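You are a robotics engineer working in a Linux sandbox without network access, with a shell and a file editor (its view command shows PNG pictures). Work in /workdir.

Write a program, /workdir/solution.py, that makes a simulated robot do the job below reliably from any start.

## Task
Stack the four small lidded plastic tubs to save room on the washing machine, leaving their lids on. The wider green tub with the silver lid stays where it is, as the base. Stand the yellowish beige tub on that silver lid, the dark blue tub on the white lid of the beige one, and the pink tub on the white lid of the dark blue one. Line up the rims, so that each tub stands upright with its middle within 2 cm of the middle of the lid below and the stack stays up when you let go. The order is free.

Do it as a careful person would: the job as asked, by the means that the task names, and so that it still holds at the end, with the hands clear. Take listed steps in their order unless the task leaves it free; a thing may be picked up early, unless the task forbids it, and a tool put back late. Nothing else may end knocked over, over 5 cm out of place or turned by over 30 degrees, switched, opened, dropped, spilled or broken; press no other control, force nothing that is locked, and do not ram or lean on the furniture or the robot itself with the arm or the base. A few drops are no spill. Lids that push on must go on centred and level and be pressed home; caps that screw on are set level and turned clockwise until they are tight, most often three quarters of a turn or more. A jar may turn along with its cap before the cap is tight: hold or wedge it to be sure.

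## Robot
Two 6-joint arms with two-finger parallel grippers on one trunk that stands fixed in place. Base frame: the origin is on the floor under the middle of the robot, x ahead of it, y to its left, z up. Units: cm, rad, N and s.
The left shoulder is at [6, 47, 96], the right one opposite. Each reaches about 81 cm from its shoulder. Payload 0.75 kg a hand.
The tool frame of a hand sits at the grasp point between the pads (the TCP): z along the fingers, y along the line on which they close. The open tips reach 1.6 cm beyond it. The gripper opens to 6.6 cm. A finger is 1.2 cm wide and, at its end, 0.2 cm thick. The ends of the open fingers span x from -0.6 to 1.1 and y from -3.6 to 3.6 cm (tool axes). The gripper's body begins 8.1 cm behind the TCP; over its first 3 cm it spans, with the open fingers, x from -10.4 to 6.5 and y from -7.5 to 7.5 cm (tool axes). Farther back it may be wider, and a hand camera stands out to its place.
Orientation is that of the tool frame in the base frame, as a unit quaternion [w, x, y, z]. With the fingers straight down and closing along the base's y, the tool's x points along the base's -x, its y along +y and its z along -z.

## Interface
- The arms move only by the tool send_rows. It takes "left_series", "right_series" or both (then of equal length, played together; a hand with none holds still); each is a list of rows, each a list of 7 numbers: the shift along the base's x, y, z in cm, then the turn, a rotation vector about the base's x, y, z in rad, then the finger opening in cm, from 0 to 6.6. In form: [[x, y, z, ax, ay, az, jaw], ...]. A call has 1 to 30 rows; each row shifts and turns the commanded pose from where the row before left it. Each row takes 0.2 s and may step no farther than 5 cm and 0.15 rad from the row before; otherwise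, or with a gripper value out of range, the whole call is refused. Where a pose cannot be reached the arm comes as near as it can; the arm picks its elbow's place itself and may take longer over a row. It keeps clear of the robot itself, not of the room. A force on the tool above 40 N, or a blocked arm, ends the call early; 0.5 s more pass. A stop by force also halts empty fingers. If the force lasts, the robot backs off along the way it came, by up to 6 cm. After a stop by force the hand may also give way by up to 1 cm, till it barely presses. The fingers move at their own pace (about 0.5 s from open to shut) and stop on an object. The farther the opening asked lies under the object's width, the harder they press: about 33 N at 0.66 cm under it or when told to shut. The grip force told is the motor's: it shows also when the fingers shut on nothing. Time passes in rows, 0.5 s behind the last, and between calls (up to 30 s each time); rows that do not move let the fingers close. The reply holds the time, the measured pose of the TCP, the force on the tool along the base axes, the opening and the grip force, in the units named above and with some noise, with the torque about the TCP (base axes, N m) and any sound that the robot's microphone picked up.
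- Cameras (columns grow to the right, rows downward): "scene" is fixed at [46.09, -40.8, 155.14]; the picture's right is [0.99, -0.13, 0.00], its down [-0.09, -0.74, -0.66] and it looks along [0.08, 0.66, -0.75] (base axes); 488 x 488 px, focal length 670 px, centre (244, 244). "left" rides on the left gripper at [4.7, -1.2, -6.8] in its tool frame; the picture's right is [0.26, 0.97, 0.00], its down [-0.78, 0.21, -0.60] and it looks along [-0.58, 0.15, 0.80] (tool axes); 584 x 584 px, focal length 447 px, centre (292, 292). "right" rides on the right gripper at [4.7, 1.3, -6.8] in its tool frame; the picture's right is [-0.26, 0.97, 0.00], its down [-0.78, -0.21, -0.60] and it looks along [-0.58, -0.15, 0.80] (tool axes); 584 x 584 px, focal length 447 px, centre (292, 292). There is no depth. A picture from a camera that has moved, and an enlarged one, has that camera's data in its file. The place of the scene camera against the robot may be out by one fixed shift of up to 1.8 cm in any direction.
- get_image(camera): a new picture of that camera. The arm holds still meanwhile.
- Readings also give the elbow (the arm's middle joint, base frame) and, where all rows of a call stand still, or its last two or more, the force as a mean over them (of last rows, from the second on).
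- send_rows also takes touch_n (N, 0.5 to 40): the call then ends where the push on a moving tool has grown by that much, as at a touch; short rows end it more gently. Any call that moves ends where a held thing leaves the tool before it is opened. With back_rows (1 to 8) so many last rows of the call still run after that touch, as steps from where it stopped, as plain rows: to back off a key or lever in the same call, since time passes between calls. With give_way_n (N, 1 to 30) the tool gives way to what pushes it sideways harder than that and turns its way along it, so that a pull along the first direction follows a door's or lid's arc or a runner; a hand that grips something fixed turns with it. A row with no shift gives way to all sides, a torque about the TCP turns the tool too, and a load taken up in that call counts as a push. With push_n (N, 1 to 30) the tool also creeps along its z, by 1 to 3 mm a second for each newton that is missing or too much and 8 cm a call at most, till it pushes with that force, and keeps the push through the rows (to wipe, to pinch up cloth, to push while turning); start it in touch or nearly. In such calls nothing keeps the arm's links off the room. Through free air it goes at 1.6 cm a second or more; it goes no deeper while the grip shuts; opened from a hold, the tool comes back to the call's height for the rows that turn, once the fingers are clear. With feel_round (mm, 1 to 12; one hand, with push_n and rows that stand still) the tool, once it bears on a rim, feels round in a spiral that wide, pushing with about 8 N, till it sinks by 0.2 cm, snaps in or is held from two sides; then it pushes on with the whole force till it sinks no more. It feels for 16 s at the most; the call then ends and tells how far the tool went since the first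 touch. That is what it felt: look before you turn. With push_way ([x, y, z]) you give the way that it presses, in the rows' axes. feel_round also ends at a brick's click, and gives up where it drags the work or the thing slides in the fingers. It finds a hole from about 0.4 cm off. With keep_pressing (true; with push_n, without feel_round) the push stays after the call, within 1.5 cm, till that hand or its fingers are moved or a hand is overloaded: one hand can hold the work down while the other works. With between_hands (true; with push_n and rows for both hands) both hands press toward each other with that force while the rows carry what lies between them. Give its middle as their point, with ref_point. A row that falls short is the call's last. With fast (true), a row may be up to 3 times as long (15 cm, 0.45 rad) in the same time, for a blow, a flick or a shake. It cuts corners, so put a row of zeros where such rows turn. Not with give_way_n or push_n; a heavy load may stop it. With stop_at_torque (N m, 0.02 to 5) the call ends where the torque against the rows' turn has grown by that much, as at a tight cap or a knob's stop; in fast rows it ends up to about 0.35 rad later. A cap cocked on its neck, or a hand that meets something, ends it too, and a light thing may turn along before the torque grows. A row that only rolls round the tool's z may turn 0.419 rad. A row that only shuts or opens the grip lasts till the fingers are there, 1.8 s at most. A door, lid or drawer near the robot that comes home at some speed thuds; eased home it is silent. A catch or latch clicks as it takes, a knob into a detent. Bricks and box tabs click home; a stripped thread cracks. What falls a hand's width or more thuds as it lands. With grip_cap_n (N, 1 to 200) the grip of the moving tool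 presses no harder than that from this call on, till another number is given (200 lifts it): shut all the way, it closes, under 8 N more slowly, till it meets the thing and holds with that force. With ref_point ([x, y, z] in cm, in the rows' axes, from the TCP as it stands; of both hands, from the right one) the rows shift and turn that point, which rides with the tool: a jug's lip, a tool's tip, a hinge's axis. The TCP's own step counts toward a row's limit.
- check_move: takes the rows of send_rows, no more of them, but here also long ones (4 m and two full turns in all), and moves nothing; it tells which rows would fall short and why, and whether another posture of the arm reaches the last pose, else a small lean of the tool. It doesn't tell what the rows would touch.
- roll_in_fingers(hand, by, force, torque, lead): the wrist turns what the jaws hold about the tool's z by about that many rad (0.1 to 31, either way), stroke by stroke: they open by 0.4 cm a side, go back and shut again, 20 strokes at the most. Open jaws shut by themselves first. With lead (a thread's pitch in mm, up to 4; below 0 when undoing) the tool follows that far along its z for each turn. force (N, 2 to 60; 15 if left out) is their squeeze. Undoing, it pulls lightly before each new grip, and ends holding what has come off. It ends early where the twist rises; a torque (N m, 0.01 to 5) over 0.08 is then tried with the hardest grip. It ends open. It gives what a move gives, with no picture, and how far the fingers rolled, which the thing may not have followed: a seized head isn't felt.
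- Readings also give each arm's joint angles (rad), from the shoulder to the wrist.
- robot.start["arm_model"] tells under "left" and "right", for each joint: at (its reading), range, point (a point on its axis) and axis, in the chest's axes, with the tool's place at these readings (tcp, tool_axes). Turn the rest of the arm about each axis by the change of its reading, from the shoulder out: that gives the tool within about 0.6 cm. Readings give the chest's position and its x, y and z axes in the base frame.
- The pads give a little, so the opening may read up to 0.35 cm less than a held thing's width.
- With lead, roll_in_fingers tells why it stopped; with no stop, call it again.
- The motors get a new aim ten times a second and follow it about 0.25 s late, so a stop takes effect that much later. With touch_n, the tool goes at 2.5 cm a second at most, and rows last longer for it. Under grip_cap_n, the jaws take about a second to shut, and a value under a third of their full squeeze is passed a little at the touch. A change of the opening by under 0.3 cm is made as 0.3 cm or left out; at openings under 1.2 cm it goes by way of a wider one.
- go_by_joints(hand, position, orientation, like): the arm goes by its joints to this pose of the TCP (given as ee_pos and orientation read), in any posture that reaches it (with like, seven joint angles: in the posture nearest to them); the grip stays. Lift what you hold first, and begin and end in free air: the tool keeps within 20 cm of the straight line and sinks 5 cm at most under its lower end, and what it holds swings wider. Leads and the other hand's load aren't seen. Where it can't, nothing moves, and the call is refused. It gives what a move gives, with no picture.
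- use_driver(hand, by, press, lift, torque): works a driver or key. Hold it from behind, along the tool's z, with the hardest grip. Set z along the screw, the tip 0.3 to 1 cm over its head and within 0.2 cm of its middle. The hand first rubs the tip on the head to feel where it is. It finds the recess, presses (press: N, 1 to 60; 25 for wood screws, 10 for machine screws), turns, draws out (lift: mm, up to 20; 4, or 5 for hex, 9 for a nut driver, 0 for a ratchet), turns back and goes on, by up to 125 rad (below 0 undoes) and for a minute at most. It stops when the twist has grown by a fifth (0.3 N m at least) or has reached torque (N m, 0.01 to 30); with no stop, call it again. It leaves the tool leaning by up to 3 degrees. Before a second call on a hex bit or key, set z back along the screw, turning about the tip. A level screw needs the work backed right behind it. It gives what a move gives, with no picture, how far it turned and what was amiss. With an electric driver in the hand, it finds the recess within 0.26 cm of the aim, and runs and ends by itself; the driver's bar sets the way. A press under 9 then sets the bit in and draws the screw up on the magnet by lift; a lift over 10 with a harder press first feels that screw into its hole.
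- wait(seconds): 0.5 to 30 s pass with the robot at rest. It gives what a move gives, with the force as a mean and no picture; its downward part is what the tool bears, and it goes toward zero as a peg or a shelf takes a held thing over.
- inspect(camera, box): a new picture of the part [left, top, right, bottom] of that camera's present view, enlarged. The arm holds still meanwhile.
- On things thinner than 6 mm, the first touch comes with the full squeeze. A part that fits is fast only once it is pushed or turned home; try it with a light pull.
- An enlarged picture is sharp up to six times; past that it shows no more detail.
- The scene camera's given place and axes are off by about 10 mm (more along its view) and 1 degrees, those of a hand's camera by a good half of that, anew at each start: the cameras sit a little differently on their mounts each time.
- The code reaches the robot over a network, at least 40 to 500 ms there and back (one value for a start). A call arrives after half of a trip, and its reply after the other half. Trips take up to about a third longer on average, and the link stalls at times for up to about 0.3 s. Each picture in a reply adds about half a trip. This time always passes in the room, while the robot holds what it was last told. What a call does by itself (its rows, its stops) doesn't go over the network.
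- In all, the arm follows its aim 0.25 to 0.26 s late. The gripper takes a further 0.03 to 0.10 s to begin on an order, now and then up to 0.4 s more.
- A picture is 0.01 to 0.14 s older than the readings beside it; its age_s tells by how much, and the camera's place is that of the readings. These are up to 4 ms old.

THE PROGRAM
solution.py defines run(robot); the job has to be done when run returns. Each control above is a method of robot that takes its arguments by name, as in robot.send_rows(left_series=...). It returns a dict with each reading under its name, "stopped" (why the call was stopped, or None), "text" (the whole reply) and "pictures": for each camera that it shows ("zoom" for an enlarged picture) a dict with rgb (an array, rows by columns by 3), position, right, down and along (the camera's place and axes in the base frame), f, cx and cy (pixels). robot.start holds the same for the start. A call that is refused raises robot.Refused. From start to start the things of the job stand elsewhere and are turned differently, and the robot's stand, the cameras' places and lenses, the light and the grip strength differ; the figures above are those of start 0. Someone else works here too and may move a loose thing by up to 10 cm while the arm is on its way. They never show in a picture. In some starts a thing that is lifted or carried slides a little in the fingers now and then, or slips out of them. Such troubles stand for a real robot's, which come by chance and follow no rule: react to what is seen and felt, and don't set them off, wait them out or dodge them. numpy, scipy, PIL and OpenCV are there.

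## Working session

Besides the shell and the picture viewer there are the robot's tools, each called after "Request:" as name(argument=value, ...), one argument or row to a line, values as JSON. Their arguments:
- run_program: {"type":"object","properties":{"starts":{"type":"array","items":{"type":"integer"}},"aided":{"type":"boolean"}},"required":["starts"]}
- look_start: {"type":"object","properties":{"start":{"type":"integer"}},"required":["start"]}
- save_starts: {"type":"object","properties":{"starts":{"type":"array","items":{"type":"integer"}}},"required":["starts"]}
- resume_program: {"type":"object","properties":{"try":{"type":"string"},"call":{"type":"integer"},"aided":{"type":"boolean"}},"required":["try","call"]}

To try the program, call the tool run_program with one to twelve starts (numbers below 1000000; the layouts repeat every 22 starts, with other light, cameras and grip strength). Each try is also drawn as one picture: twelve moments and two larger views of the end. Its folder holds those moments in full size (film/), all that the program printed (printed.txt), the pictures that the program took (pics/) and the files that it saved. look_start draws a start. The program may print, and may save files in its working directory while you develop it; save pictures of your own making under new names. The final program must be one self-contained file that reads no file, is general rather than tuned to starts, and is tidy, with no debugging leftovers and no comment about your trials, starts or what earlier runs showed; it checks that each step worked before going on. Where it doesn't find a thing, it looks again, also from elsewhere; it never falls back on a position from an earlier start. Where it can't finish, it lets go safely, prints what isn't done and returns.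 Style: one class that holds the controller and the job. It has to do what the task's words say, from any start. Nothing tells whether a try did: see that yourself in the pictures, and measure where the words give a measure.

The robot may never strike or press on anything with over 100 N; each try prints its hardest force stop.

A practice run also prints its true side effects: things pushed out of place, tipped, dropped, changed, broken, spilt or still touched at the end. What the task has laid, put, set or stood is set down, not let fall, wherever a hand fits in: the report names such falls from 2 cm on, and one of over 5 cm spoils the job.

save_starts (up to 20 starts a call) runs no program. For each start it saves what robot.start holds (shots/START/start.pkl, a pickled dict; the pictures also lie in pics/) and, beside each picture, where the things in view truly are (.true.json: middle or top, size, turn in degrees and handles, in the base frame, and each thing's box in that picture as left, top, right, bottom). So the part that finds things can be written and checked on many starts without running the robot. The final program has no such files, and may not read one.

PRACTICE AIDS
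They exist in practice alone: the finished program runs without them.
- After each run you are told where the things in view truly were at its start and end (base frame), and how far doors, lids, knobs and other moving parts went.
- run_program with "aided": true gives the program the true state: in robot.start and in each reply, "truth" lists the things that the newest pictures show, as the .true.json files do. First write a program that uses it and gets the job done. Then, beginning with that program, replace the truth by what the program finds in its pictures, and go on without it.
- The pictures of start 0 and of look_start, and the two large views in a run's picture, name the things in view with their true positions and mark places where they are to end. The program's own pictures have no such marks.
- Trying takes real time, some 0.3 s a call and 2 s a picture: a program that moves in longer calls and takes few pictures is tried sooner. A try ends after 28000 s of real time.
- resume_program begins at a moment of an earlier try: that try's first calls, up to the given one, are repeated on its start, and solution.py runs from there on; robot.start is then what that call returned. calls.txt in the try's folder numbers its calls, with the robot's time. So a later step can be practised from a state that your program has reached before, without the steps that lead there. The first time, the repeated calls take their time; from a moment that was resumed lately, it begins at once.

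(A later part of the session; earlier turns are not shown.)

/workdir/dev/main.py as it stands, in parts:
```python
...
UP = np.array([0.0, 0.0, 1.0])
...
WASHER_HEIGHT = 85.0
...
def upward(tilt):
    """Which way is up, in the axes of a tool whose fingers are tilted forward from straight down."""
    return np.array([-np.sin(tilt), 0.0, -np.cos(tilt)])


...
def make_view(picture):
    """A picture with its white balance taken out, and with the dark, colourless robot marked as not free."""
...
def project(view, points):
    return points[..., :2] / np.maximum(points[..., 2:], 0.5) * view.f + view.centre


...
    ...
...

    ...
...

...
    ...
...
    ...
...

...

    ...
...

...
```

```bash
    middle = foot + axis * TUBS[name].body / 2
    points, normals, kinds = tub_outline(name, foot, axis)
    body = kinds != LID
    if body.sum() < 10 or middle[2] < 3:
        return foot, 0.0
    size = view.f / middle[2]
    step = 0.3 * size * unit(normals[body, :2])
    rim = project(view, points[body])
    inner = np.vstack([project(view, tub_face(name, foot, axis)), rim - step])
    outer = np.vstack([rim + step, rim + 2.5 * step])
    anchor = project(view, middle)
    score, shift, scale = -1.0, np.zeros(2), 1.0
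    for span in (reach, reach / 4):
        grid = np.linspace(-span, span, 11) * size
        shifts = shift + np.stack(np.meshgrid(grid, grid), axis=-1).reshape(-1, 2)
        for trial in (0.85, 0.92, 1.0, 1.08, 1.17):
            means = []
            for pixels, least in ((inner, 0.4), (outer, 0.2)):
                moved = anchor + (pixels - anchor) * trial + shifts[:, None]
                seen = visible(view, moved)
                means.append((sample(colour, moved) * seen).sum(1) / np.maximum(seen.sum(1), least * len(pixels)))
            scores = means[0] - means[1] - 0.002 * np.linalg.norm(shifts, axis=1) / size - 0.02 * abs(trial - 1)
            if scores.max() > score:
                score, shift, scale = scores.max(), shifts[scores.argmax()], trial
    ray = np.append((anchor + shift - view.centre) / view.f, 1.0)
    return ray * middle[2] / scale - axis * TUBS[name].body / 2, score


def fit_tub(view, name, foot, axis, reach):
    """Fit a tub near this pose to its colour's border first, then to the sharp edges. None if it is not there."""
    foot, score = colour_search(view, name, foot, axis, reach)
    if score < 0.4:
        return None
    colour = colour_map(view, name)
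    half = TUBS[name].height / 2
    middle = foot + half * axis
    first_middle, first_axis = middle, axis
    size = view.f / middle[2]
    prior = np.diag([3.0 ** -2] * 3 + [0.15 ** -2] * 3)
    coarse = [max(0.5 * size, 4)] * 3 + [max(0.25 * size, 3)] * 2
    fine = [max(0.15 * size, 2.5)] * 2 + [max(0.08 * size, 2.0)] * 2 + [1.5] * 3
    for stage, width in enumerate(coarse + fine):
        points, normals, kinds = tub_outline(name, middle - half * axis, axis)
        if len(points) < 20 or middle[2] < 3:
            return None
        pixels, across = project(view, points)[:, None], unit(normals[:, :2])[:, None]
        offsets = np.linspace(-2, 2, 21) * width
        line = pixels + offsets[:, None] * across
        nearness = np.exp(-0.25 * (offsets / width) ** 2)
        band = across * max(0.1 * size, 1.5)
        border = sum(sample(colour, line - k * band) - sample(colour, line + k * band) for k in (0.5, 1.5)) / 2
        if stage < len(coarse):
            clarity = np.clip(border, 0, 1) * (kinds != LID)[:, None]
            found, index = peak_offsets(clarity * nearness, offsets)
        else:
            beside = [line + k * across[..., ::-1] * (1, -1) for k in (-1.5, 0, 1.5)]
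            change = sum(sample(view.rgb, spot + across) - sample(view.rgb, spot - across) for spot in beside) / 3
            change = np.linalg.norm(change, axis=2)
            clarity = change / (change + 15)
            favour = np.where((kinds == LID)[:, None], 1, 0.5 + np.clip(border, 0, 0.5))
            _, index = peak_offsets(np.sqrt(change) * favour * nearness, offsets)
            found, index = peak_offsets(change * (np.abs(np.arange(len(offsets)) - index[:, None]) <= 2), offsets)
        seen = visible(view, line[:, 5:16:5]).all(axis=1)
        clarity = clarity[np.arange(len(index)), index] * seen
        drift = np.concatenate([middle - first_middle, np.cross(first_axis, axis)])
        move, information, error = edge_step(view, points, normals, middle, found,
                                             (clarity / max(width / 2, 0.8)) ** 2, 0.5 * width, prior, drift)
        middle, axis = middle + move[:3], turn(move[3:]) @ axis
    body = kinds != LID
    met = (np.abs(error) < max(1.2, 0.03 * size)) & (clarity > 0.25)
    edges = met[body].sum() / max(seen[body].sum(), 1)
    if seen[body].sum() < 0.35 * body.sum() or edges < 0.65:
        return None
    return Record(middle=middle, axis=axis, information=information, score=score, edges=edges, seen=seen[body].mean())


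def colour_blobs(view, name):
    """Rays to the middles of the largest patches of a tub's colour."""
    mask = cv2.morphologyEx((colour_map(view, name) > 0.5).astype(np.uint8), cv2.MORPH_OPEN, np.ones((3, 3)))
    _, _, stats, middles = cv2.connectedComponentsWithStats(mask)
    areas = stats[1:, cv2.CC_STAT_AREA]
    return [np.append((middles[1 + i] - view.centre) / view.f, 1.0) for i in np.argsort(-areas)[:12] if areas[i] > 40]


def finger_outline(width, position, axes):
    """Points and outward normals of the fingers' edges, for a camera with this pose in the tool frame."""
    points, normals = [], []
    for way in (1, -1):
        corners = ((FINGER + (0, width / 2, 0)) * (1, way, 1) - position) @ axes
        for a, b, count in zip(corners, corners[1:], (24, 2, 10, 24)):
            points.append(np.linspace(a, b, count + 2)[1:-1])
            normals.append(np.tile(way * unit(np.cross(a, b)), (count, 1)))
    return np.vstack(points), np.vstack(normals)


def fit_fingers(view, width, position, axes):
    """The hand camera's pose in the tool frame, from where it shows the fingers. None if they are not clear."""
    dark = np.clip((0.6 - view.shade) / 0.25, 0, 1).astype(np.float32)
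    first_position, first_axes = position, axes
    for span in (1.6, 0.5):
        points, normals = finger_outline(width, position, axes)
        grid = np.linspace(-span, span, 9)
        shifts = np.stack(np.meshgrid(grid, grid, grid), axis=-1).reshape(-1, 3)
        pixels = project(view, points + shifts[:, None])
        band = unit(normals[:, :2]) * span * 10
        contrast = sum(sample(dark, pixels - k * band) - sample(dark, pixels + k * band) for k in (0.4, 1, 2))
        position = position - axes @ shifts[(contrast * inside(view, pixels)).sum(axis=1).argmax()]
    grey = view.rgb.mean(axis=2)
    prior = np.diag([0.7 ** -2] * 3 + [0.012 ** -2] * 3)
    for reach in (16, 10, 6, 4, 3, 2, 2):
        points, normals = finger_outline(width, position, axes)
        pixels, across = project(view, points), unit(normals[:, :2])[:, None]
        offsets = np.linspace(-reach, reach, 4 * reach + 1)
        line = pixels[:, None] + offsets[:, None] * across
        contrast = sample(grey, line + across) - sample(grey, line - across)
        found, index = peak_offsets(contrast * sample(dark, line - 3 * across), offsets)
        clear = (contrast[np.arange(len(index)), index] > 15) & inside(view, pixels)
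        drift = -np.concatenate([(position - first_position) @ axes, turn_vector(first_axes.T @ axes)])
        move, information, error = edge_step(view, points, normals, TCP, found, clear, 0.35 * reach, prior, drift)
        position, axes = position - axes @ move[:3], axes @ turn(-move[3:])
    if (clear & (np.abs(error) < 1.5)).sum() < 0.7 * max(inside(view, pixels).sum(), 40):
        return None
    return Record(position=position, axes=axes, information=information)


# ---------------------------------------------------------------- the controller and the job

class TubStacker:
    def __init__(self, robot):
        self.robot = robot
        self.readings = dict(robot.start)
        self.arms = {side: self.make_arm(side) for side in SIDES}
        self.gripper = box_points(GRIPPER)
        self.tubs = {}
        self.staged = dict.fromkeys(TUBS, 0)
        self.room = None

        spreads = {"table": [0, 0, 1.0, 0, 0, 0], "scene": [1.2] * 3 + [0.02] * 3,
                   "wobble": [0] * 6, **dict.fromkeys(TUBS, [0] * 6)}
        for side in SIDES:
            spreads[side + " joints"] = np.radians([0.8, 0.9, 0.9, 2.5, 1.6, 3.0])
            spreads[side + " base"] = [0.4] * 3 + [0.002] * 3
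            spreads[side + " tool"] = [0.2] * 3 + [0.005] * 3
            spreads[side] = [0.5] * 3 + [0.008] * 3
        self.part = {key: slice(6 * i, 6 * i + 6) for i, key in enumerate(spreads)}
        self.state = np.zeros(6 * len(spreads))
        self.covariance = np.diag(np.concatenate(list(spreads.values())) ** 2)

    def make_arm(self, side):
        model = self.readings["arm_model"][side]
        points, chest = np.array(model["point"])[JOINTS], np.array(self.readings["chest position"])
        links = np.linalg.norm(np.diff([points[1], points[2], points[4], model["tcp"]], axis=0), axis=1)
        return Record(side=side, chest=chest, points=points, axes=unit(np.array(model["axis"])[JOINTS]),
                      at=np.array(model["at"])[JOINTS], limits=np.array(model["range"])[JOINTS].T,
                      tcp=np.array(model["tcp"]), tool_axes=Rotation.from_matrix(np.transpose(model["tool_axes"])).as_matrix(),
                      shoulder=chest + points[1], reach=links[0] + links[1] - 0.8, hand=links[2],
                      lag=LAG.copy(), command=None, jaw=OPEN, held=None, mounted=False)

    def other(self, arm):
        return self.arms[SIDES[1 - SIDES.index(arm.side)]]

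    def angles(self, arm):
        return np.array(self.readings[arm.side + "_joint angles"])[JOINTS]

    # ------------------------------------------------------------ the filter

    def fixed(self, position, axes=np.eye(3)):
        return Record(position=np.array(position, float), axes=axes, gain=np.zeros((6, len(self.state))))

    def corrected(self, frame, key):
        """The frame shifted and turned, in its own axes, by this part of the state."""
        error = self.state[self.part[key]]
        result = attach(frame, error[:3], turn(error[3:]))
        result.gain[:, self.part[key]] += np.kron(np.eye(2), frame.axes)
        return result

    def reset(self, key, spreads):
        part = self.part[key]
        self.state[part] = self.covariance[part] = self.covariance[:, part] = 0
        self.loosen(key, spreads)

    def loosen(self, key, spreads):
        self.covariance[self.part[key], self.part[key]] += np.diag(np.square(spreads))

    def update(self, compare, noise, limit):
        """Take in a measurement unless it is too unlikely. compare gives its misfit and gain at the present state."""
        before = self.state.copy()
        for _ in range(3):
            misfit, gain = compare()
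            misfit = misfit + gain @ (self.state - before)
            total = gain @ self.covariance @ gain.T + noise
            blend = np.linalg.solve(total, gain @ self.covariance).T
            self.state = before + blend @ misfit
        if misfit @ np.linalg.solve(total, misfit) > limit:
            self.state = before
            return False
        self.covariance = self.covariance - blend @ total @ blend.T
        return True

    def table(self):
        return self.corrected(self.fixed(WASHER_HEIGHT * UP), "table")

    def tool(self, arm, angles=None):
        """Where the tool truly is at these readings of the joints."""
        joints = self.part[arm.side + " joints"]
        pose = arm_pose(arm, (self.angles(arm) if angles is None else angles) + self.state[joints])
        base = self.corrected(self.fixed(arm.shoulder), arm.side + " base")
        frame = attach(base, pose.position - arm.shoulder, pose.axes)
        frame.gain[:, joints] = pose.gain
        return self.corrected(frame, arm.side + " tool")

    def camera(self, view):
        if view.camera == "scene":
            frame = self.fixed(view.position, view.axes)
        else:
            frame = attach(self.tool(self.arms[view.camera], view.angles), *view.mount)
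        return self.corrected(self.corrected(frame, view.camera), "wobble")

    def pose(self, name):
        """A tub's frame: at the middle of its foot, with z toward its lid."""
        tub = self.tubs[name]
        parent = self.tool(tub.holder) if tub.holder else self.table()
        return self.corrected(attach(parent, tub.position, tub.axes), name)

    def foot(self, name):
        return self.pose(name).position

    def top(self, name):
        return self.foot(name) + TUBS[name].height * UP

    def stand(self, name, position, spread):
        """Take a tub to stand here: on the table, or on the lid of another that lies at this height."""
        table = self.table().position[2]
        supports = {None: 0.0}
        for other, tub in self.tubs.items():
            if other != name and not tub.holder and np.linalg.norm((self.foot(other) - position)[:2]) < 4.0:
                supports[other] = tub.position[2] + TUBS[other].height
        support = min(supports, key=lambda key: abs(table + supports[key] - position[2]))
        self.tubs[name] = Record(position=np.append(position[:2], supports[support]), axes=np.eye(3),
                                 holder=None, support=support)
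        self.reset(name, [spread, spread, 0.04, 0.003, 0.003, 0])

    def hold(self, arm, name):
        tool, pose = self.tool(arm), self.pose(name)
        self.tubs[name] = Record(position=(pose.position - tool.position) @ tool.axes, axes=tool.axes.T @ pose.axes,
                                 holder=arm, support=None)
        self.reset(name, [0.3, 0.3, 0.3, 0.04, 0.04, 0])
        arm.held = name

    def hold_on(self, arm):
        """The held tub's foot and axis in the tool frame."""
        tool, pose = self.tool(arm), self.pose(arm.held)
        return (pose.position - tool.position) @ tool.axes, pose.axes[:, 2] @ tool.axes

    # ------------------------------------------------------------ seeing

    def look(self, camera):
        """Take a picture and learn from it. Gives its view, which names the tubs seen."""
        return self.study(camera, self.robot.get_image(camera=camera)["pictures"][camera])

    def study(self, camera, picture):
        view = make_view(picture)
        view.camera, view.seen = camera, set()
        self.reset("wobble", [0.03] * 3 + [0.002] * 3)
        if camera in self.arms:
            arm = self.arms[camera]
            view.angles = self.angles(arm)
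            nominal = arm_pose(arm, view.angles)
            view.mount = (view.position - nominal.position) @ nominal.axes, nominal.axes.T @ view.axes
            if not arm.mounted and not arm.held:
                arm.mounted = self.measure_mount(view)
        free = view.free
        for name in TUBS:
            view.free = self.unhidden(view, name, free)
            outcome = self.track(view, name) if name in self.tubs else False
            view.free = free
            if outcome or (outcome is False and self.search(view, name)):
                view.seen.add(name)
        return view

    def measure_mount(self, view):
        fit = fit_fingers(view, self.readings[view.camera + "_width"], *view.mount)
        if fit is None:
            return False

        def compare():
            mount = self.corrected(self.fixed(*view.mount), view.camera)
            misfit = np.array([fit.position - mount.position, turn_vector(fit.axes @ mount.axes.T)]) @ mount.axes
            return misfit.ravel(), np.kron(np.eye(2), mount.axes.T) @ mount.gain

        noise = np.linalg.inv(fit.information / 4 + np.eye(6)) + np.diag([0.03 ** 2] * 3 + [0.002 ** 2] * 3)
        return self.update(compare, noise, 60)

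    def in_camera(self, view, name):
        camera, pose = self.camera(view), self.pose(name)
        return (pose.position - camera.position) @ camera.axes, pose.axes[:, 2] @ camera.axes

    def unhidden(self, view, name, free):
        """The free pixels, less those of the tubs in front of this one."""
        if name not in self.tubs:
            return free
        free = free.copy()
        poses = {other: self.in_camera(view, other) for other in self.tubs}
        ranges = {other: np.linalg.norm(foot + axis * TUBS[other].height / 2) for other, (foot, axis) in poses.items()}
        for other, pose in poses.items():
            points = tub_outline(other, *pose)[0]
            if ranges[other] < ranges[name] and len(points) > 2:
                hull = cv2.convexHull(np.round(project(view, points)).astype(np.int32))
                cv2.fillConvexPoly(free, hull, 0.0)
        return free

    def compare_tub(self, view, name, fit):
        camera, middle = self.camera(view), attach(self.pose(name), UP * TUBS[name].height / 2)
        expected = (middle.position - camera.position) @ camera.axes
        misfit = np.concatenate([fit.middle - expected, np.cross(middle.axes[:, 2] @ camera.axes, fit.axis)])
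        return misfit, np.kron(np.eye(2), camera.axes.T) @ (middle.gain - attach(camera, expected).gain)

    def take_fit(self, view, name, fit, limit):
        noise = np.linalg.inv(fit.information / 3 + 0.1 * np.eye(6)) + np.diag([0.03 ** 2] * 3 + [0.008 ** 2] * 3)
        noise[:3, :3] += np.outer(fit.middle, fit.middle) * 0.006 ** 2
        return self.update(lambda: self.compare_tub(view, name, fit), noise, limit)

    def track(self, view, name):
        """Look for a tub near where it should be. None where this picture would not show it."""
        foot, axis = self.in_camera(view, name)
        points, _, kinds = tub_outline(name, foot, axis)
        if (kinds != LID).sum() < 10 or visible(view, project(view, points[kinds != LID])).mean() < 0.35:
            return None
        gain = self.compare_tub(view, name, Record(middle=foot, axis=axis))[1][:2]
        reach = np.clip(3 * np.sqrt(np.trace(gain @ self.covariance @ gain.T)), 1.0, 7.0)
        fit = fit_tub(view, name, foot, axis, reach)
        return fit is not None and (self.take_fit(view, name, fit, 30) or self.relocate(view, name, fit))

    def search(self, view, name):
        """Look for a tub that stands anywhere on the table."""
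        if name in self.tubs and self.tubs[name].holder:
            return False
        camera = self.camera(view)
        level, axis = self.table().position[2] + TUBS[name].body / 2, UP @ camera.axes
        for ray in colour_blobs(view, name):
            middle = ray * (level - camera.position[2]) / min(ray @ axis, -0.02)
            position = camera.position + camera.axes @ middle
            if min(np.linalg.norm(position - arm.shoulder) for arm in self.arms.values()) < 100 and position[0] > 25:
                fit = fit_tub(view, name, middle - axis * TUBS[name].body / 2, axis, 2.5)
                if fit and self.relocate(view, name, fit):
                    return True
        return False

    def relocate(self, view, name, fit):
        """Take a clear fit for a tub that has moved on the table or in the fingers."""
        if fit.score < 0.6 or fit.edges < 0.78 or fit.seen < 0.45:
            return False
        before = self.state.copy(), self.covariance.copy(), dict(self.tubs)
        if name in self.tubs and self.tubs[name].holder:
            self.loosen(name, [1.0, 1.0, 1.0, 0.3, 0.3, 0])
        else:
            camera = self.camera(view)
            self.stand(name, camera.position + camera.axes @ (fit.middle - fit.axis * TUBS[name].height / 2), 10.0)
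        if self.take_fit(view, name, fit, 20):
            return True
        self.state, self.covariance, self.tubs = before
        return False

    def confirm(self, name, *cameras):
        """Look with one camera after the other till one shows the tub."""
        if not any(name in self.look(camera).seen for camera in cameras):
            raise Setback(f"the {name} tub is not where it was")

    def map_room(self, views):
        """Find what else stands about: the space that shows against bare surface in none of the views."""
        corner = np.round(np.append(self.foot("green")[:2] - (40, 50), self.table().position[2] + 1))
        cells = corner + np.moveaxis(np.indices((70, 100, 32)), 0, -1)
        witnesses, clear = np.zeros(cells.shape[:3]), np.zeros(cells.shape[:3], bool)
        for view in views:
            camera = self.camera(view)
            points = (cells - camera.position) @ camera.axes
            pixels = project(view, points)
            seen = visible(view, pixels) & (points[..., 2] > 3)
            witnesses += seen
            clear |= seen & (sample(bare_map(view), pixels) > 0.99)
        solid = (witnesses >= 2) & ~clear
        for name in self.tubs:
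            solid[np.linalg.norm((cells - self.foot(name))[..., :2], axis=-1) < TUBS[name].radius + 3] = False
        solid = ndimage.binary_opening(np.logical_and.accumulate(solid, axis=2), np.ones((3, 3, 1)))
        feet = np.array([self.foot(name)[:2] for name in self.tubs])
        within = ((cells[..., 0, :2] >= feet.min(axis=0) - 0.5) & (cells[..., 0, :2] <= feet.max(axis=0) + 0.5)).all(-1)
        self.room = Record(corner=corner, distance=ndimage.distance_transform_edt(~solid) - 1.0, solid=solid,
                           spots=cells[::2, ::2, 0, :2][within[::2, ::2]])

    # ------------------------------------------------------------ moving

    def call(self, control, **arguments):
        reply = getattr(self.robot, control)(**arguments)
        self.readings.update(reply)
        return reply

    def take_command(self, arm):
        """Give the arm a known command where it stands, as after a stop."""
        command = self.angles(arm) - arm.lag.mean(axis=0)
        command[FOREARM] = 0
        pose = arm_pose(arm, command)
        x, y, z, w = Rotation.from_matrix(pose.axes).as_quat()
        self.call("go_by_joints", hand=arm.side, position=pose.position.tolist(), orientation=[w, x, y, z],
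                  like=np.insert(command, 2, 0).tolist())
        arm.command = command

    def solve(self, arm, angles, point, position, up, rounds=3):
        """Readings that bring a point of the tool to a position, with a direction of the tool pointing up.

        The forearm is never rolled, so the hand always points away from its shoulder."""
        joints = self.part[arm.side + " joints"]
        for _ in range(rounds):
            frame = attach(self.tool(arm, angles), point)
            misfit = np.concatenate([position - frame.position, 30 * np.cross(frame.axes @ up, UP)[:2],
                                     [-2 * angles[ROLL]]])
            rows = np.vstack([frame.gain[:3, joints], 30 * frame.gain[3:5, joints], 2 * np.eye(6)[ROLL]])
            rows[:, FOREARM] = 0
            step = np.linalg.solve(rows.T @ rows + 0.3 * np.eye(6), rows.T @ misfit)
            if angles[ELBOW] + step[ELBOW] < LEAST_ELBOW:
                bend = np.eye(6)[ELBOW] * (LEAST_ELBOW - angles[ELBOW])
                misfit = misfit - rows @ bend
                rows[:, ELBOW] = 0
                step = np.linalg.solve(rows.T @ rows + 0.3 * np.eye(6), rows.T @ misfit) + bend
            angles = np.clip(angles + step * min(1, 0.3 / max(np.abs(step).max(), 1e-9)), *arm.limits)
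        return angles

    def move(self, arm, waypoints, up, point=TCP, pace=2.0, free=True):
        """Take a point of the tool along straight lines; up is reached at the first waypoint."""
        if arm.command is None:
            self.take_command(arm)
        path = [self.angles(arm)]
        frame = attach(self.tool(arm), point)
        position, way = frame.position, UP @ frame.axes
        for waypoint in waypoints:
            count = int(max(np.linalg.norm(waypoint - position) / pace, np.linalg.norm(up - way) / 0.07)) + 1
            for share in np.arange(1, count + 1) / count:
                path.append(self.solve(arm, path[-1], point, position + share * (waypoint - position),
                                       unit(way + share * (up - way))))
            position, way = waypoint, up
        self.follow(arm, path, free)

    def follow(self, arm, path, free):
        """Run the joints through these readings, with the command ahead of each by what its friction takes."""
        commands, anchor, going = [arm.command], path[0], np.zeros(6)
        for angles in path[1:]:
            moves = np.abs(angles - anchor) > 0.0007
            going, anchor = np.where(moves, np.sign(angles - anchor), going), np.where(moves, angles, anchor)
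            command = np.where(going == 0, arm.command, anchor - np.where(going > 0, *arm.lag))
            command[FOREARM] = 0
            commands.append(command)
        poses = [arm_pose(arm, command) for command in commands]
        rows = []
        for a, b in zip(poses, poses[1:]):
            step = np.concatenate([b.position - a.position, turn_vector(b.axes @ a.axes.T)])
            count = int(max(np.linalg.norm(step[:3]) / 4.8, np.linalg.norm(step[3:]) / 0.14)) + 1
            rows += [[*(step / count).tolist(), arm.jaw]] * count
        self.send(arm, rows + [[0, 0, 0, 0, 0, 0, arm.jaw]])
        arm.command = commands[-1]
        self.loosen(arm.side + " joints", 0.0005 + 0.004 * np.minimum(np.abs(path[-1] - path[0]), 0.5))
        if free:
            surprise = np.clip(self.angles(arm) - arm.command - np.where(going > 0, *arm.lag), -0.015, 0.015)
            arm.lag += np.where([going > 0, going < 0], 0.7, 0.2) * surprise * (going != 0)

    def send(self, arm, rows):
        for first in range(0, len(rows), 30):
            reply = self.call("send_rows", grip_cap_n=SQUEEZE, **{arm.side + "_series": rows[first:first + 30]})
            if reply["stopped"]:
                arm.command = None
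                raise Setback(f"the {arm.side} arm was stopped: {reply['stopped']}")

    def set_jaw(self, arm, opening):
        arm.jaw = opening
        self.send(arm, [[0, 0, 0, 0, 0, 0, opening]] * 3)

    def lookout(self, arm, target, distance=30.0):
        """A place between the shoulder and the target from which the hand camera overlooks it."""
        span = np.linalg.norm((target - arm.shoulder)[:2])
        ground = arm.shoulder * (1, 1, 0) + outward(arm, target) * np.clip(span - distance, 24, 48)
        return ground + UP * (self.table().position[2] + 24)

    def park(self, arm):
        spot = self.lookout(arm, self.foot("green"))
        if np.linalg.norm(self.tool(arm).position - spot) > 3 or self.tool(arm).axes[2, 0] > -0.25:
            self.move(arm, [spot], upward(0.4))

    # ------------------------------------------------------------ planning

    def slack(self, arm, positions, tilt):
        """By how much the farthest of these places of the TCP lies within reach."""
        span = np.linalg.norm((positions - arm.shoulder)[..., :2], axis=-1) - arm.hand * np.sin(tilt)
        return arm.reach - np.hypot(span, positions[..., 2] - arm.shoulder[2] + arm.hand * np.cos(tilt)).max()

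    def clearance(self, points, ignore):
        """How near these points come to the other things."""
        cells = np.round(points - self.room.corner).astype(int).reshape(-1, 3)
        least = self.room.distance[tuple(np.clip(cells, 0, np.array(self.room.distance.shape) - 1).T)].min()
        for name in set(self.tubs) - {ignore}:
            offset = points - self.foot(name)
            beside = np.linalg.norm(offset[..., :2], axis=-1) - TUBS[name].radius
            least = min(least, np.maximum(beside, offset[..., 2] - TUBS[name].height).min())
        return least

    def swept(self, arm, waypoints, tilt):
        """The points that the gripper passes through as its TCP follows the waypoints."""
        positions = along_path(waypoints, 2.5)
        ahead = outward(arm, positions)[:, None]
        x, y, z = self.gripper.T[..., None]
        return (positions[:, None] + ahead * (z * np.sin(tilt) - x * np.cos(tilt)) + np.cross(UP, ahead) * y
                - UP * (x * np.sin(tilt) + z * np.cos(tilt)))

    def way_in(self, arm, grip):
        """Waypoints from above and behind a grip to the grip."""
        behind = grip - STAND_OFF * outward(arm, grip)
        return [behind + HOVER * UP, behind, grip]

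    def plan_leg(self, name, start, goal):
        """The least risky arm, tilt and carrying height to take a tub's foot from start to goal."""
        tub, best = TUBS[name], Record(risk=np.inf)
        ring = tub.radius * np.array([[np.cos(a), np.sin(a), 0] for a in np.arange(0, 6.2, 0.52)])
        for height in max(start[2], goal[2]) + np.arange(2.2, 26, 2):
            carry = np.array([np.append(start[:2], height), np.append(goal[:2], height)])
            if self.clearance(along_path(carry, 1.5)[:, None] + ring, name) > 1.2:
                break
        for arm in self.arms.values():
            ways = [self.way_in(arm, foot + tub.grip * UP) for foot in (start, goal)]
            waypoints = np.array([*ways[0], *(carry + tub.grip * UP), *ways[1][::-1]])
            for tilt in TILTS:
                slack = self.slack(arm, waypoints, tilt)
                risk = 1 + ((tilt - 0.7) / 0.45) ** 4 + 0.2 * max(2 - slack, 0) + 3 * max(-slack, 0)
                if slack > -0.6 and risk < best.risk:
                    risk += 1.5 * max(1.8 - self.clearance(self.swept(arm, waypoints, tilt), name), 0) ** 2
                    if risk < best.risk:
                        best = Record(risk=risk, arm=arm, tilt=tilt, height=height, goal=goal, base=None)
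        return best

    def free_spots(self, name):
        """Places on the table, among those of the tubs, with room for this one."""
        spots = [np.append(spot, self.table().position[2]) for spot in self.room.spots]
        return [spot for spot in spots if self.clearance(spot + UP * np.array([[1.0], [4.0]]), name) > 6.0]

    def plan(self, name, base):
        """The next leg of a tub's way onto its base: straight there, or to a spot from which that is easier."""
        start = self.foot(name)
        best = self.plan_leg(name, start, self.top(base)) if base else Record(risk=np.inf)
        best.base, least = base, best.risk - self.staged[name]
        for spot in self.free_spots(name) if least > 2.5 else ():
            onward = self.plan_leg(name, spot, self.top(base)).risk if base else 0.0
            if onward + 1 < least:
                leg = self.plan_leg(name, start, spot)
                if leg.risk + onward < least:
                    best, least = leg, leg.risk + onward
        if best.risk > 12:
            raise Setback(f"no safe way to take the {name} tub")
        return best

    # ------------------------------------------------------------ the job

    def survey(self):
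        """Look over the top with all cameras, farther about while a tub is missing, and map the other things."""
        feet = [self.foot(name) for name in self.tubs]
        target = np.median(feet, axis=0) if feet else np.array([58.0, 0.0, WASHER_HEIGHT])
        views = []
        for swings in ((-0.3, 0.15), (-0.6, 0.55)):
            for arm in self.arms.values():
                tool = self.tool(arm)
                self.move(arm, [tool.position + UP * max(WASHER_HEIGHT + 27 - tool.position[2], 0)], UP @ tool.axes)
                for swing in swings:
                    aim = arm.shoulder + turn(UP * swing * -np.sign(arm.shoulder[1])) @ (target - arm.shoulder)
                    self.move(arm, [self.lookout(arm, aim, 33.0) + 5 * UP], upward(0.1))
                    views.append(self.look(arm.side))
                self.move(arm, [self.lookout(arm, target)], upward(0.4))
                views.append(self.look(arm.side))
            missing = set(TUBS).difference(*(view.seen for view in views))
            views.append(self.look("scene"))
            if not missing:
                self.map_room(views)
                return
        raise Setback(f"cannot find the {' and the '.join(sorted(missing))} tub")

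    def offset(self, name, base):
        """How far a tub stands from the middle of the lid of base; endless if it does not stand on it."""
        on_base = name in self.tubs and base in self.tubs and self.tubs[name].support == base
        return np.linalg.norm((self.foot(name) - self.foot(base))[:2]) if on_base else np.inf

    def uppermost(self, name):
        above = [other for other, tub in self.tubs.items() if tub.support == name]
        return self.uppermost(above[0]) if above else name

    def next_transfer(self):
        """The tub to take next and its base (None to clear it out of the way), or None when all is stacked."""
        for base, name in zip(TUBS, list(TUBS)[1:]):
            if self.offset(name, base) > LINED_UP:
                for blocker in (self.uppermost(name), self.uppermost(base)):
                    if blocker not in (name, base):
                        return blocker, None
                return name, base
        return None

    def pick(self, arm, name, tilt):
        """Bring the open fingers round the tub from behind, steered by the hand camera, and shut them."""
        up, planned, watcher = upward(tilt), self.foot(name), self.other(arm).side
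        lift = TUBS[name].grip * UP

        def aim(back):
            if np.linalg.norm(self.foot(name) - planned) > 2.0:
                raise Setback(f"the {name} tub has been moved")
            grip = self.foot(name) + lift
            axes = self.tool(arm, self.solve(arm, self.angles(arm), TCP, grip, up, 8)).axes
            return grip - back * unit(np.cross(axes[:, 1], UP)), axes[:, 1]

        self.move(arm, self.way_in(arm, planned + lift)[:1], up)
        if name not in self.look(watcher).seen | self.look(arm.side).seen:
            self.confirm(name, "scene")
        for back, sideways, along in ((STAND_OFF, 0.5, 1.0), (2.5, 0.12, 0.5), (0.0, 0.2, 0.35)):
            for _ in range(4):
                self.move(arm, [aim(back)[0]], up, pace=0.7)
                self.loosen(name, [0.15, 0.15, 0, 0, 0, 0])
                self.confirm(name, arm.side, watcher)
                position, across = aim(back)
                miss = position - self.tool(arm).position
                if abs(miss @ across) < sideways and np.linalg.norm(miss) < along:
                    break
        if np.linalg.norm(miss) > 1.0:
            raise Setback(f"the fingers do not get round the {name} tub")
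        self.set_jaw(arm, 0.0)
        self.hold(arm, name)
        self.check_hold(arm)

    def check_hold(self, arm):
        if self.readings[arm.side + "_width"] < 4.5:
            raise Setback(f"the {arm.held} tub is not in the fingers")
        self.loosen(arm.held, [0.05, 0.05, 0.05, 0.01, 0.01, 0])
        self.confirm(arm.held, arm.side, self.other(arm).side)

    def bring(self, arm, waypoints, **manner):
        """Take the held tub's foot along the waypoints, upright."""
        foot, axis = self.hold_on(arm)
        self.move(arm, waypoints, axis, foot, **manner)

    def carry(self, arm, leg):
        name, start = arm.held, self.foot(arm.held)
        self.bring(arm, [start + 2 * UP], pace=0.7)
        self.check_hold(arm)
        goal = self.top(leg.base) if leg.base else leg.goal
        self.bring(arm, [np.append(start[:2], leg.height), np.append(goal[:2], leg.height)], pace=1.5)
        self.check_hold(arm)

    def set_down(self, arm, leg):
        """Line the held tub up under the other hand's camera, lower it till it stands, and let go."""
        name, watcher = arm.held, self.other(arm).side
        for attempt in range(6):
            seen = self.look(watcher).seen
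            if leg.base and leg.base not in seen:
                self.confirm(leg.base, "scene")
            goal = self.top(leg.base) if leg.base else leg.goal
            miss = goal - self.foot(name)
            if np.linalg.norm(miss[:2]) > 3.0:
                raise Setback(f"the {name} tub does not get over its place")
            if attempt and np.linalg.norm(miss[:2]) < 0.25 and miss[2] > -1.6:
                break
            self.bring(arm, [goal + UP], pace=0.7)
        self.check_hold(arm)
        for press in (0.2, 0.5, 0.8):
            self.bring(arm, [goal - press * UP], pace=0.3, free=False)
            self.loosen(name, [0.1, 0.1, 0.1, 0.02, 0.02, 0])
            self.look(watcher)
            if self.foot(name)[2] - goal[2] < 0.15:
                break
        self.let_go(arm)

    def let_go(self, arm):
        name, foot = arm.held, self.foot(arm.held)
        self.set_jaw(arm, OPEN)
        arm.held = None
        self.stand(name, foot, 0.5)
        self.back_out(arm)

    def back_out(self, arm):
        """Draw the open fingers back from what is between them, and up."""
        tool = self.tool(arm)
        behind = tool.position - STAND_OFF * unit(np.cross(tool.axes[:, 1], UP))
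        self.move(arm, [behind + 0.5 * UP], UP @ tool.axes, pace=0.7)
        self.move(arm, [behind + HOVER * UP], UP @ tool.axes)

    def inspect(self):
        """Look at all tubs from both sides, with the hands out of the way."""
        for arm in self.arms.values():
            self.park(arm)
        if set(TUBS).difference(*(self.look(side).seen for side in SIDES)):
            self.survey()

    def transfer(self, name, base):
        leg = self.plan(name, base)
        self.pick(leg.arm, name, leg.tilt)
        self.carry(leg.arm, leg)
        self.set_down(leg.arm, leg)
        self.staged[name] += leg.base is None

    def recover(self):
        for arm in self.arms.values():
            if arm.held:
                if self.readings[arm.side + "_width"] > 4.5:
                    raise RuntimeError("holding")
                name, foot = arm.held, self.foot(arm.held)
                arm.held = None
                self.stand(name, foot * (1, 1, 0), 5.0)
                self.set_jaw(arm, OPEN)
            if np.linalg.norm(self.tool(arm).position - self.lookout(arm, self.foot("green"))) > 10:
                self.back_out(arm)

    def run(self):
        self.study("scene", self.readings["pictures"]["scene"])
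        self.survey()
        for _ in range(MOST_TRANSFERS):
            transfer = self.next_transfer()
            if transfer is None:
                break
            try:
                self.transfer(*transfer)
            except Setback as setback:
                print(f"Setback: {setback}.")
                self.recover()
            self.inspect()
        for base, name in zip(TUBS, list(TUBS)[1:]):
            print(f"{name} on {base}: {self.offset(name, base):.2f} cm off")


def run(robot):
    TubStacker(robot).run()
E
cat > tail.py <<'E'


# ================= development tail =================
import pickle as _pk, traceback as _tb, time as _time
_N={'green':'clay mask','beige':'body butter','blue':'night cream','pink':'sugar scrub'}
class _Rec:
    def __init__(s,robot):
        s._r=robot; s.start=robot.start; s.Refused=robot.Refused; s.log=[('start',{},robot.start)]; s.lines=[]; s.truth={}
        s.note(robot.start)
    def note(s,rep):
        s.fresh={t['name']:t for t in rep.get('truth',[]) or []}; s.truth.update(s.fresh)
    def say(s,*a): s.lines.append('[%d] '%(len(s.log)-1)+' '.join(str(x) for x in a))
    def __getattr__(s,name):
        f=getattr(s._r,name)
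        def g(**k):
            try: rep=f(**k)
            except Exception as e:
                s.log.append((name,k,{'refused':str(e)})); s.say('REFUSED',name,e); raise
            s.log.append((name,k,rep)); s.note(rep)
            if rep.get('stopped'): s.say('STOP',rep['stopped'],'|',[l for l in rep['text'].split('\n') if not l.startswith(('left_','right_','chest','left j','right j'))])
            return rep
        return g
def _r(v,n=2): return np.round(np.asarray(v,float),n).tolist()
class _Dbg(TubStacker):
    def study(s,camera,picture):
        s._fits=[]
        v=super().study(camera,picture); out=[]
        for n in v.seen:
            p=s.pose(n); T=s.robot.fresh; a,b=T.get(_N[n]+' jar'),T.get(_N[n]+' lid'); e=''
            if b: e=' e'+str(_r(p.position+p.axes[:,2]*(TUBS[n].height-0.7)-b['centre'],1))+(' tilt%s'%b['tilt'] if b['tilt'] else '')
            out.append(f"{n}{_r(p.position,1)}{e}")
        s.robot.say('look',camera,'; '.join(sorted(out)),'|',' '.join(s._fits))
        for a in s.arms.values():
            if a.held and a.held in v.seen:
                f,ax=s.hold_on(a); s.robot.say('    hold',_r(f+ax*TUBS[a.held].grip),'tilt',_r(np.degrees(np.arctan2(-ax[0],-ax[2])),1),'side',_r(np.degrees(ax[1]),1),'lean',_r(np.degrees(s.pose(a.held).axes[:2,2]),1),'w',s.readings[a.side+'_width'])
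        return v
    def take_fit(s,view,name,fit,limit):
        m=s.compare_tub(view,name,fit)[0]
        ok=super().take_fit(view,name,fit,limit)
        s._fits.append('%s%s(%.2f %.2f %.2f d%.2f a%.1f)'%('' if ok else 'REJ:',name[:2]+('*' if limit<25 else ''),fit.score,fit.edges,fit.seen,np.linalg.norm(m[:3]),np.degrees(np.linalg.norm(m[3:]))))
        return ok
    def measure_mount(s,view):
        ok=super().measure_mount(view); s.robot.say('mount',view.camera,ok,_r(s.state[s.part[view.camera]],3)); return ok
    def move(s,arm,waypoints,up,point=TCP,*a,**k):
        try: super().move(arm,waypoints,up,point,*a,**k)
        finally:
            f=attach(s.tool(arm),point); d=f.position-waypoints[-1]; o=outward(arm,f.position)
            s.robot.say('move',arm.side,'t',s.readings['t'],_r(waypoints[-1],1),'err(rad,lat,z)',_r([d@o,d@np.cross(UP,o),d[2]]),'lean',_r(np.degrees((f.axes@up)[:2]),1),'q',_r(s.angles(arm)),'F',s.readings[arm.side+'_force'],'w',s.readings[arm.side+'_width'])
    def set_jaw(s,arm,o):
        super().set_jaw(arm,o); s.robot.say('jaw',arm.side,o,s.readings[arm.side+'_width'],s.readings[arm.side+'_gripper_force'],'F',s.readings[arm.side+'_force'])
    def plan(s,name,base):
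        t=_time.time(); l=super().plan(name,base)
        s.robot.say('PLAN',name,base,'->',l.base,l.arm.side,'tilt',_r(np.degrees(l.tilt),0),'risk',_r(l.risk),'goal',_r(l.goal,1),'h',_r(l.height,1),'cpu',_r(_time.time()-t,1)); return l
    def recover(s,*a,**k):
        s.robot.say('RECOVER',_tb.format_exc().strip().split('\n')[-1]); return super().recover(*a,**k)
def run(robot):
    r=_Rec(robot); job=_Dbg(r)
    try: job.run()
    except Exception: r.say(_tb.format_exc()); print(_tb.format_exc()[-600:])
    finally:
        for a in job.arms.values(): r.say('lag',a.side,_r(np.degrees(a.lag)),'joints',_r(np.degrees(job.state[job.part[a.side+' joints']]),1))
        open('trace.txt','w').write('\n'.join(r.lines)+'\n'); _pk.dump(r.log,open('log.pkl','wb'))
    return job
E
cat > build.sh <<'E'
cat /workdir/dev/main.py /workdir/dev/tail.py > /workdir/solution.py
E
sh build.sh; cat > t11.py <<'E'
import sys,time; sys.path.insert(0,'/workdir/dev')
from main import *
from common import load
N={'green':'clay mask','beige':'body butter','blue':'night cream','pink':'sugar scrub'}
for s in range(40):
    st,T=load(s); t=time.time()
    j=TubStacker(Record(start=st)); v=j.study('scene',st['pictures']['scene'])
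    print(s,'%.1f'%(time.time()-t),{n:np.round(j.foot(n)[:2]-T[N[n]+' lid']['centre'][:2],1).tolist() if N[n]+' lid' in T else '?' for n in j.tubs}, round(j.table().position[2],1))
E
python t11.py
```

```text
0 0.3 {'green': [-0.6, 0.2]} 84.7
1 0.2 {'green': [-0.5, 1.4], 'beige': [-0.5, 1.3], 'pink': [-0.4, 1.4]} 85.0
2 0.2 {'green': [1.5, 2.5], 'beige': [1.2, 2.2]} 85.1
3 0.5 {'blue': [2.6, 10.5], 'pink': [1.3, 7.8]} 83.5
4 0.3 {'beige': [-0.4, 2.6]} 84.9
5 0.3 {} 85.0
6 0.3 {'green': [0.1, 3.1], 'pink': [-0.1, 2.8]} 84.8
7 0.4 {'green': [1.0, 3.8], 'blue': [1.0, 5.0]} 84.3
8 0.3 {'green': [1.3, -4.9]} 83.8
9 0.2 {'green': [-2.0, -2.3], 'beige': [-2.4, -2.4], 'blue': [-1.6, -2.2]} 84.4
10 0.3 {} 85.0
11 0.2 {'green': [-0.4, -0.7], 'beige': [-0.5, -0.9], 'blue': [-0.4, -0.4], 'pink': [-0.5, -0.9]} 85.6
12 0.2 {'green': [-0.6, -0.7], 'beige': [-0.4, -1.2]} 84.1
13 0.2 {'green': [-1.3, 1.8], 'beige': [-1.2, 1.7], 'pink': [-1.4, 1.7]} 85.0
14 0.2 {'beige': [-2.8, 0.0]} 84.8
15 0.3 {'beige': [-0.3, -0.6], 'pink': [-0.1, -0.5]} 84.6
16 0.2 {'green': [-1.5, 2.3], 'beige': [-1.2, 2.3], 'pink': [-1.4, 2.4]} 84.9
17 0.2 {'green': [1.0, -2.5], 'beige': [1.1, -2.7], 'blue': [1.0, -2.4], 'pink': [1.0, -2.6]} 84.8
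18 0.3 {'green': [-1.2, 1.5]} 84.5
19 0.3 {'blue': [-0.5, -0.6]} 85.0
20 0.2 {'beige': [-0.5, -0.6]} 84.9
21 0.3 {} 85.0
22 0.3 {'green': [6.7, 20.0], 'blue': [6.6, 23.4], 'pink': [5.0, 18.2]} 83.3
23 0.4 {'green': [0.3, 0.7], 'blue': [0.3, 0.7]} 85.4
24 0.3 {'green': [6.8, 18.6], 'blue': [6.9, 22.0], 'pink': [5.0, 17.0]} 83.6
25 0.3 {'green': [-0.6, 1.1], 'beige': [-0.8, 1.0], 'pink': [-0.7, 1.2]} 85.1
26 0.4 {} 85.0
27 0.6 {'green': [-0.2, -3.1]} 83.4
28 0.4 {'green': [2.4, -5.2], 'blue': [1.9, -4.1], 'pink': [1.6, -5.5]} 83.8
29 0.4 {} 85.0
30 0.2 {'green': [-0.5, 0.2], 'beige': [-0.4, -0.1]} 85.4
31 0.4 {} 85.0
32 0.2 {'green': [-0.4, 1.1], 'beige': [-0.4, 1.1], 'pink': [-0.4, 1.1]} 85.3
33 0.4 {'green': [-2.1, -0.7]} 85.0
34 0.3 {'green': [-0.6, 2.0], 'beige': [-0.6, 1.9]} 85.2
35 0.5 {'green': [-2.8, 0.0], 'beige': [-2.8, 0.0], 'pink': [-2.8, 0.1]} 85.2
36 0.2 {'beige': [-2.3, 1.4], 'pink': [-2.4, 1.6]} 85.3
37 0.4 {'green': [1.3, 0.6]} 84.8
38 0.3 {'green': [-0.1, 2.7], 'beige': [-0.3, 2.4]} 84.9
39 0.3 {'green': [0.6, -1.4], 'beige': [0.7, -1.5]} 84.8
```

```bash
cd /workdir/dev; python - <<'E'
import re
s=open('main.py').read()
s=s.replace('''    def look(self, camera):
        """Take a picture and learn from it. Gives its view, which names the tubs seen."""
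        return self.study(camera, self.robot.get_image(camera=camera)["pictures"][camera])
''','''    def look(self, camera):
        """Take a picture and learn from it. Gives its view, which names the tubs seen."""
        if camera != "scene":
            return self.study(camera, self.robot.get_image(camera=camera)["pictures"][camera])
        whole = make_view(self.robot.start["pictures"]["scene"])
        middle = (self.middle() + 6 * UP - whole.position) @ whole.axes
        half = min(24 * whole.f / max(middle[2], 1), whole.centre.min())
        corner = np.clip(project(whole, middle) - half, 0, 2 * (whole.centre - half))
        box = np.round([*corner, *(corner + 2 * half)]).astype(int).tolist()
        return self.study(camera, self.robot.inspect(camera=camera, box=box)["pictures"]["zoom"])
''')
s=s.replace('''    def stand(self, name, position, spread):''','''    def middle(self):
        """The middle of the work: the green tub, else the other tubs, else of what both arms reach."""
        feet = [self.foot(name) for name in (["green"] if "green" in self.tubs else self.tubs)]
        return np.mean(feet, axis=0) if feet else np.array([58.0, 0.0, WASHER_HEIGHT])

    def stand(self, name, position, spread):''')
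s=s.replace('''        feet = [self.foot(name) for name in self.tubs]
        target = np.median(feet, axis=0) if feet else np.array([58.0, 0.0, WASHER_HEIGHT])
        views = []''','''        views = []''')
s=s.replace('''@ (target - arm.shoulder)
                    self.move''','''@ (self.middle() - arm.shoulder)
                    self.move''')
s=s.replace('''                self.move(arm, [self.lookout(arm, target)], upward(0.4))
''','''                self.park(arm)
''')
s=s.replace('self.lookout(arm, self.foot("green"))','self.lookout(arm, self.middle())')
s=s.replace('''        self.study("scene", self.readings["pictures"]["scene"])
''','')
s=s.replace('''np.outer(fit.middle, fit.middle) * 0.006 ** 2''','''np.outer(fit.middle, fit.middle) * (0.004 + 0.1 * fit.middle[2] / view.f) ** 2''')
open('main.py','w').write(s)
E
sh build.sh; python -c "import sys; sys.path.insert(0,'/workdir'); import solution"
```

```text
(no output)
```

Request:
run_program(
  starts=[10],
  aided=true,
)

```text
start 10: the program ran to its end; ended at 93 s after 63 calls; force stops 1, the hardest at 40 N; side effects: jar is still touched; picture: runs/005_start10/film.png
truly, at the start (base frame, cm): body butter jar middle [55.3, -10.0, 87.5], turned 90.0 degrees; clay mask lid middle [57.3, 3.0, 89.8], turned 90.0 degrees; night cream jar middle [55.3, 16.0, 87.0], turned 90.0 degrees; body butter lid middle [55.3, -10.0, 90.8], turned 90.0 degrees; sugar scrub jar middle [45.3, -2.0, 87.0], turned 90.0 degrees; night cream lid middle [55.3, 16.0, 89.8], turned 90.0 degrees; dosing cup middle [44.9, -23.0, 88.5], turned 90.0 degrees; sugar scrub lid middle [45.3, -2.0, 89.8], turned 90.0 degrees; washing machine power button middle [42.0, -20.0, 76.0], slid to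 -0.0 (shut 0.0, open 0.2); washing machine program dial middle [41.2, -4.5, 77.6], turned to -0.0 degrees (shut 0.0, open 315.0); tumble dryer start button middle [40.0, 32.5, 76.0], slid to -0.0 (shut 0.0, open 0.2); washing machine soap drawer middle [50.3, 13.6, 77.0], slid to 0.0 (shut 0.0, open 20.0); clay mask jar middle [57.3, 3.0, 87.0], turned 90.0 degrees; washing machine start button middle [42.0, -30.5, 76.0], slid to -0.0 (shut 0.0, open 0.2); tumble dryer power button middle [40.0, 43.0, 76.0], slid to -0.0 (shut 0.0, open 0.2); jug of liquid wash middle [64.9, -23.0, 91.5], turned -90.0 degrees
truly, at the end (base frame, cm): body butter jar middle [57.3, 2.8, 93.1], turned 100.0 degrees; clay mask lid middle [57.3, 3.0, 89.8], turned 90.0 degrees; night cream jar middle [55.3, 16.0, 87.0], turned 90.0 degrees; body butter lid middle [57.4, 2.9, 96.4], turned 100.0 degrees; sugar scrub jar middle [45.3, -2.0, 87.0], turned 90.0 degrees; night cream lid middle [55.3, 16.0, 89.8], turned 90.0 degrees; clay mask jar middle [57.3, 3.0, 87.0], turned 90.0 degrees; sugar scrub lid middle [45.3, -2.0, 89.8], turned 90.0 degrees; washing machine soap drawer middle [50.3, 13.6, 77.0], slid to 0.0 (shut 0.0, open 20.0); washing machine program dial middle [41.2, -4.5, 77.6], turned to -0.0 degrees (shut 0.0, open 315.0); jug of liquid wash middle [64.9, -23.0, 91.5], turned -90.0 degrees; limescale remover spray middle [85.6, 1.0, 98.5], turned -90.0 degrees; dosing cup middle [44.9, -23.0, 88.5], turned 90.0 degrees; limescale remover spray trigger middle [85.6, 4.7, 107.5], turned to -0.0 degrees (shut 0.0, open 20.0); glass cleaner spray middle [85.6, 17.0, 98.5], turned -90.0 degrees; glass cleaner spray trigger middle [85.6, 20.7, 107.5], turned to -0.0 degrees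 (shut 0.0, open 20.0)
truly, parts that move: washing machine power button slides from 0 (shut) to 2 (open) mm: -0 at the start, -0 to -0 on the way, -0 at the end; washing machine program dial turns from 0 (shut) to 315 (open) degrees: -0 at the start, -0 to -0 on the way, -0 at the end; tumble dryer start button slides from 0 (shut) to 2 (open) mm: -0 at the start, -0 to -0 on the way, -0 at the end; washing machine soap drawer slides from 0 (shut) to 200 (open) mm: 0 at the start, 0 to 0 on the way, 0 at the end; washing machine start button slides from 0 (shut) to 2 (open) mm: -0 at the start, -0 to -0 on the way, -0 at the end; tumble dryer power button slides from 0 (shut) to 2 (open) mm: -0 at the start, -0 to -0 on the way, -0 at the end; limescale remover spray trigger turns from 0 (shut) to 20 (open) degrees: -0 at the start, -0 to -0 on the way, -0 at the end; washer tap lever turns from 0 (shut) to 90 (open) degrees: -0 at the start, -0 to -0 on the way, -0 at the end
Setback: the right arm was stopped: stopped in row 3 (right hand): the force on the tool passed its limit at 40 N (the readings are from after the stop); the commanded pose is now the measured one.
ring handling of the above exception, another exception occurred:

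Traceback (most recent call last):
  File "solution.py", line 1054, in run
    try: job.run()
         ~~~~~~~^^
  File "solution.py", line 989, in run
    self.recover()
    ~~~~~~~~~~~~^^
  File "solution.py", line 1051, in recover
    s.robot.say('RECOVER',_tb.format_exc().strip().split('\n')[-1]); return super().recover(*a,**k)
                                                                            ~~~~~~~~~~~~~~~^^^^^^^^
  File "solution.py", line 971, in recover
    raise RuntimeError("holding")
RuntimeError: holding
```

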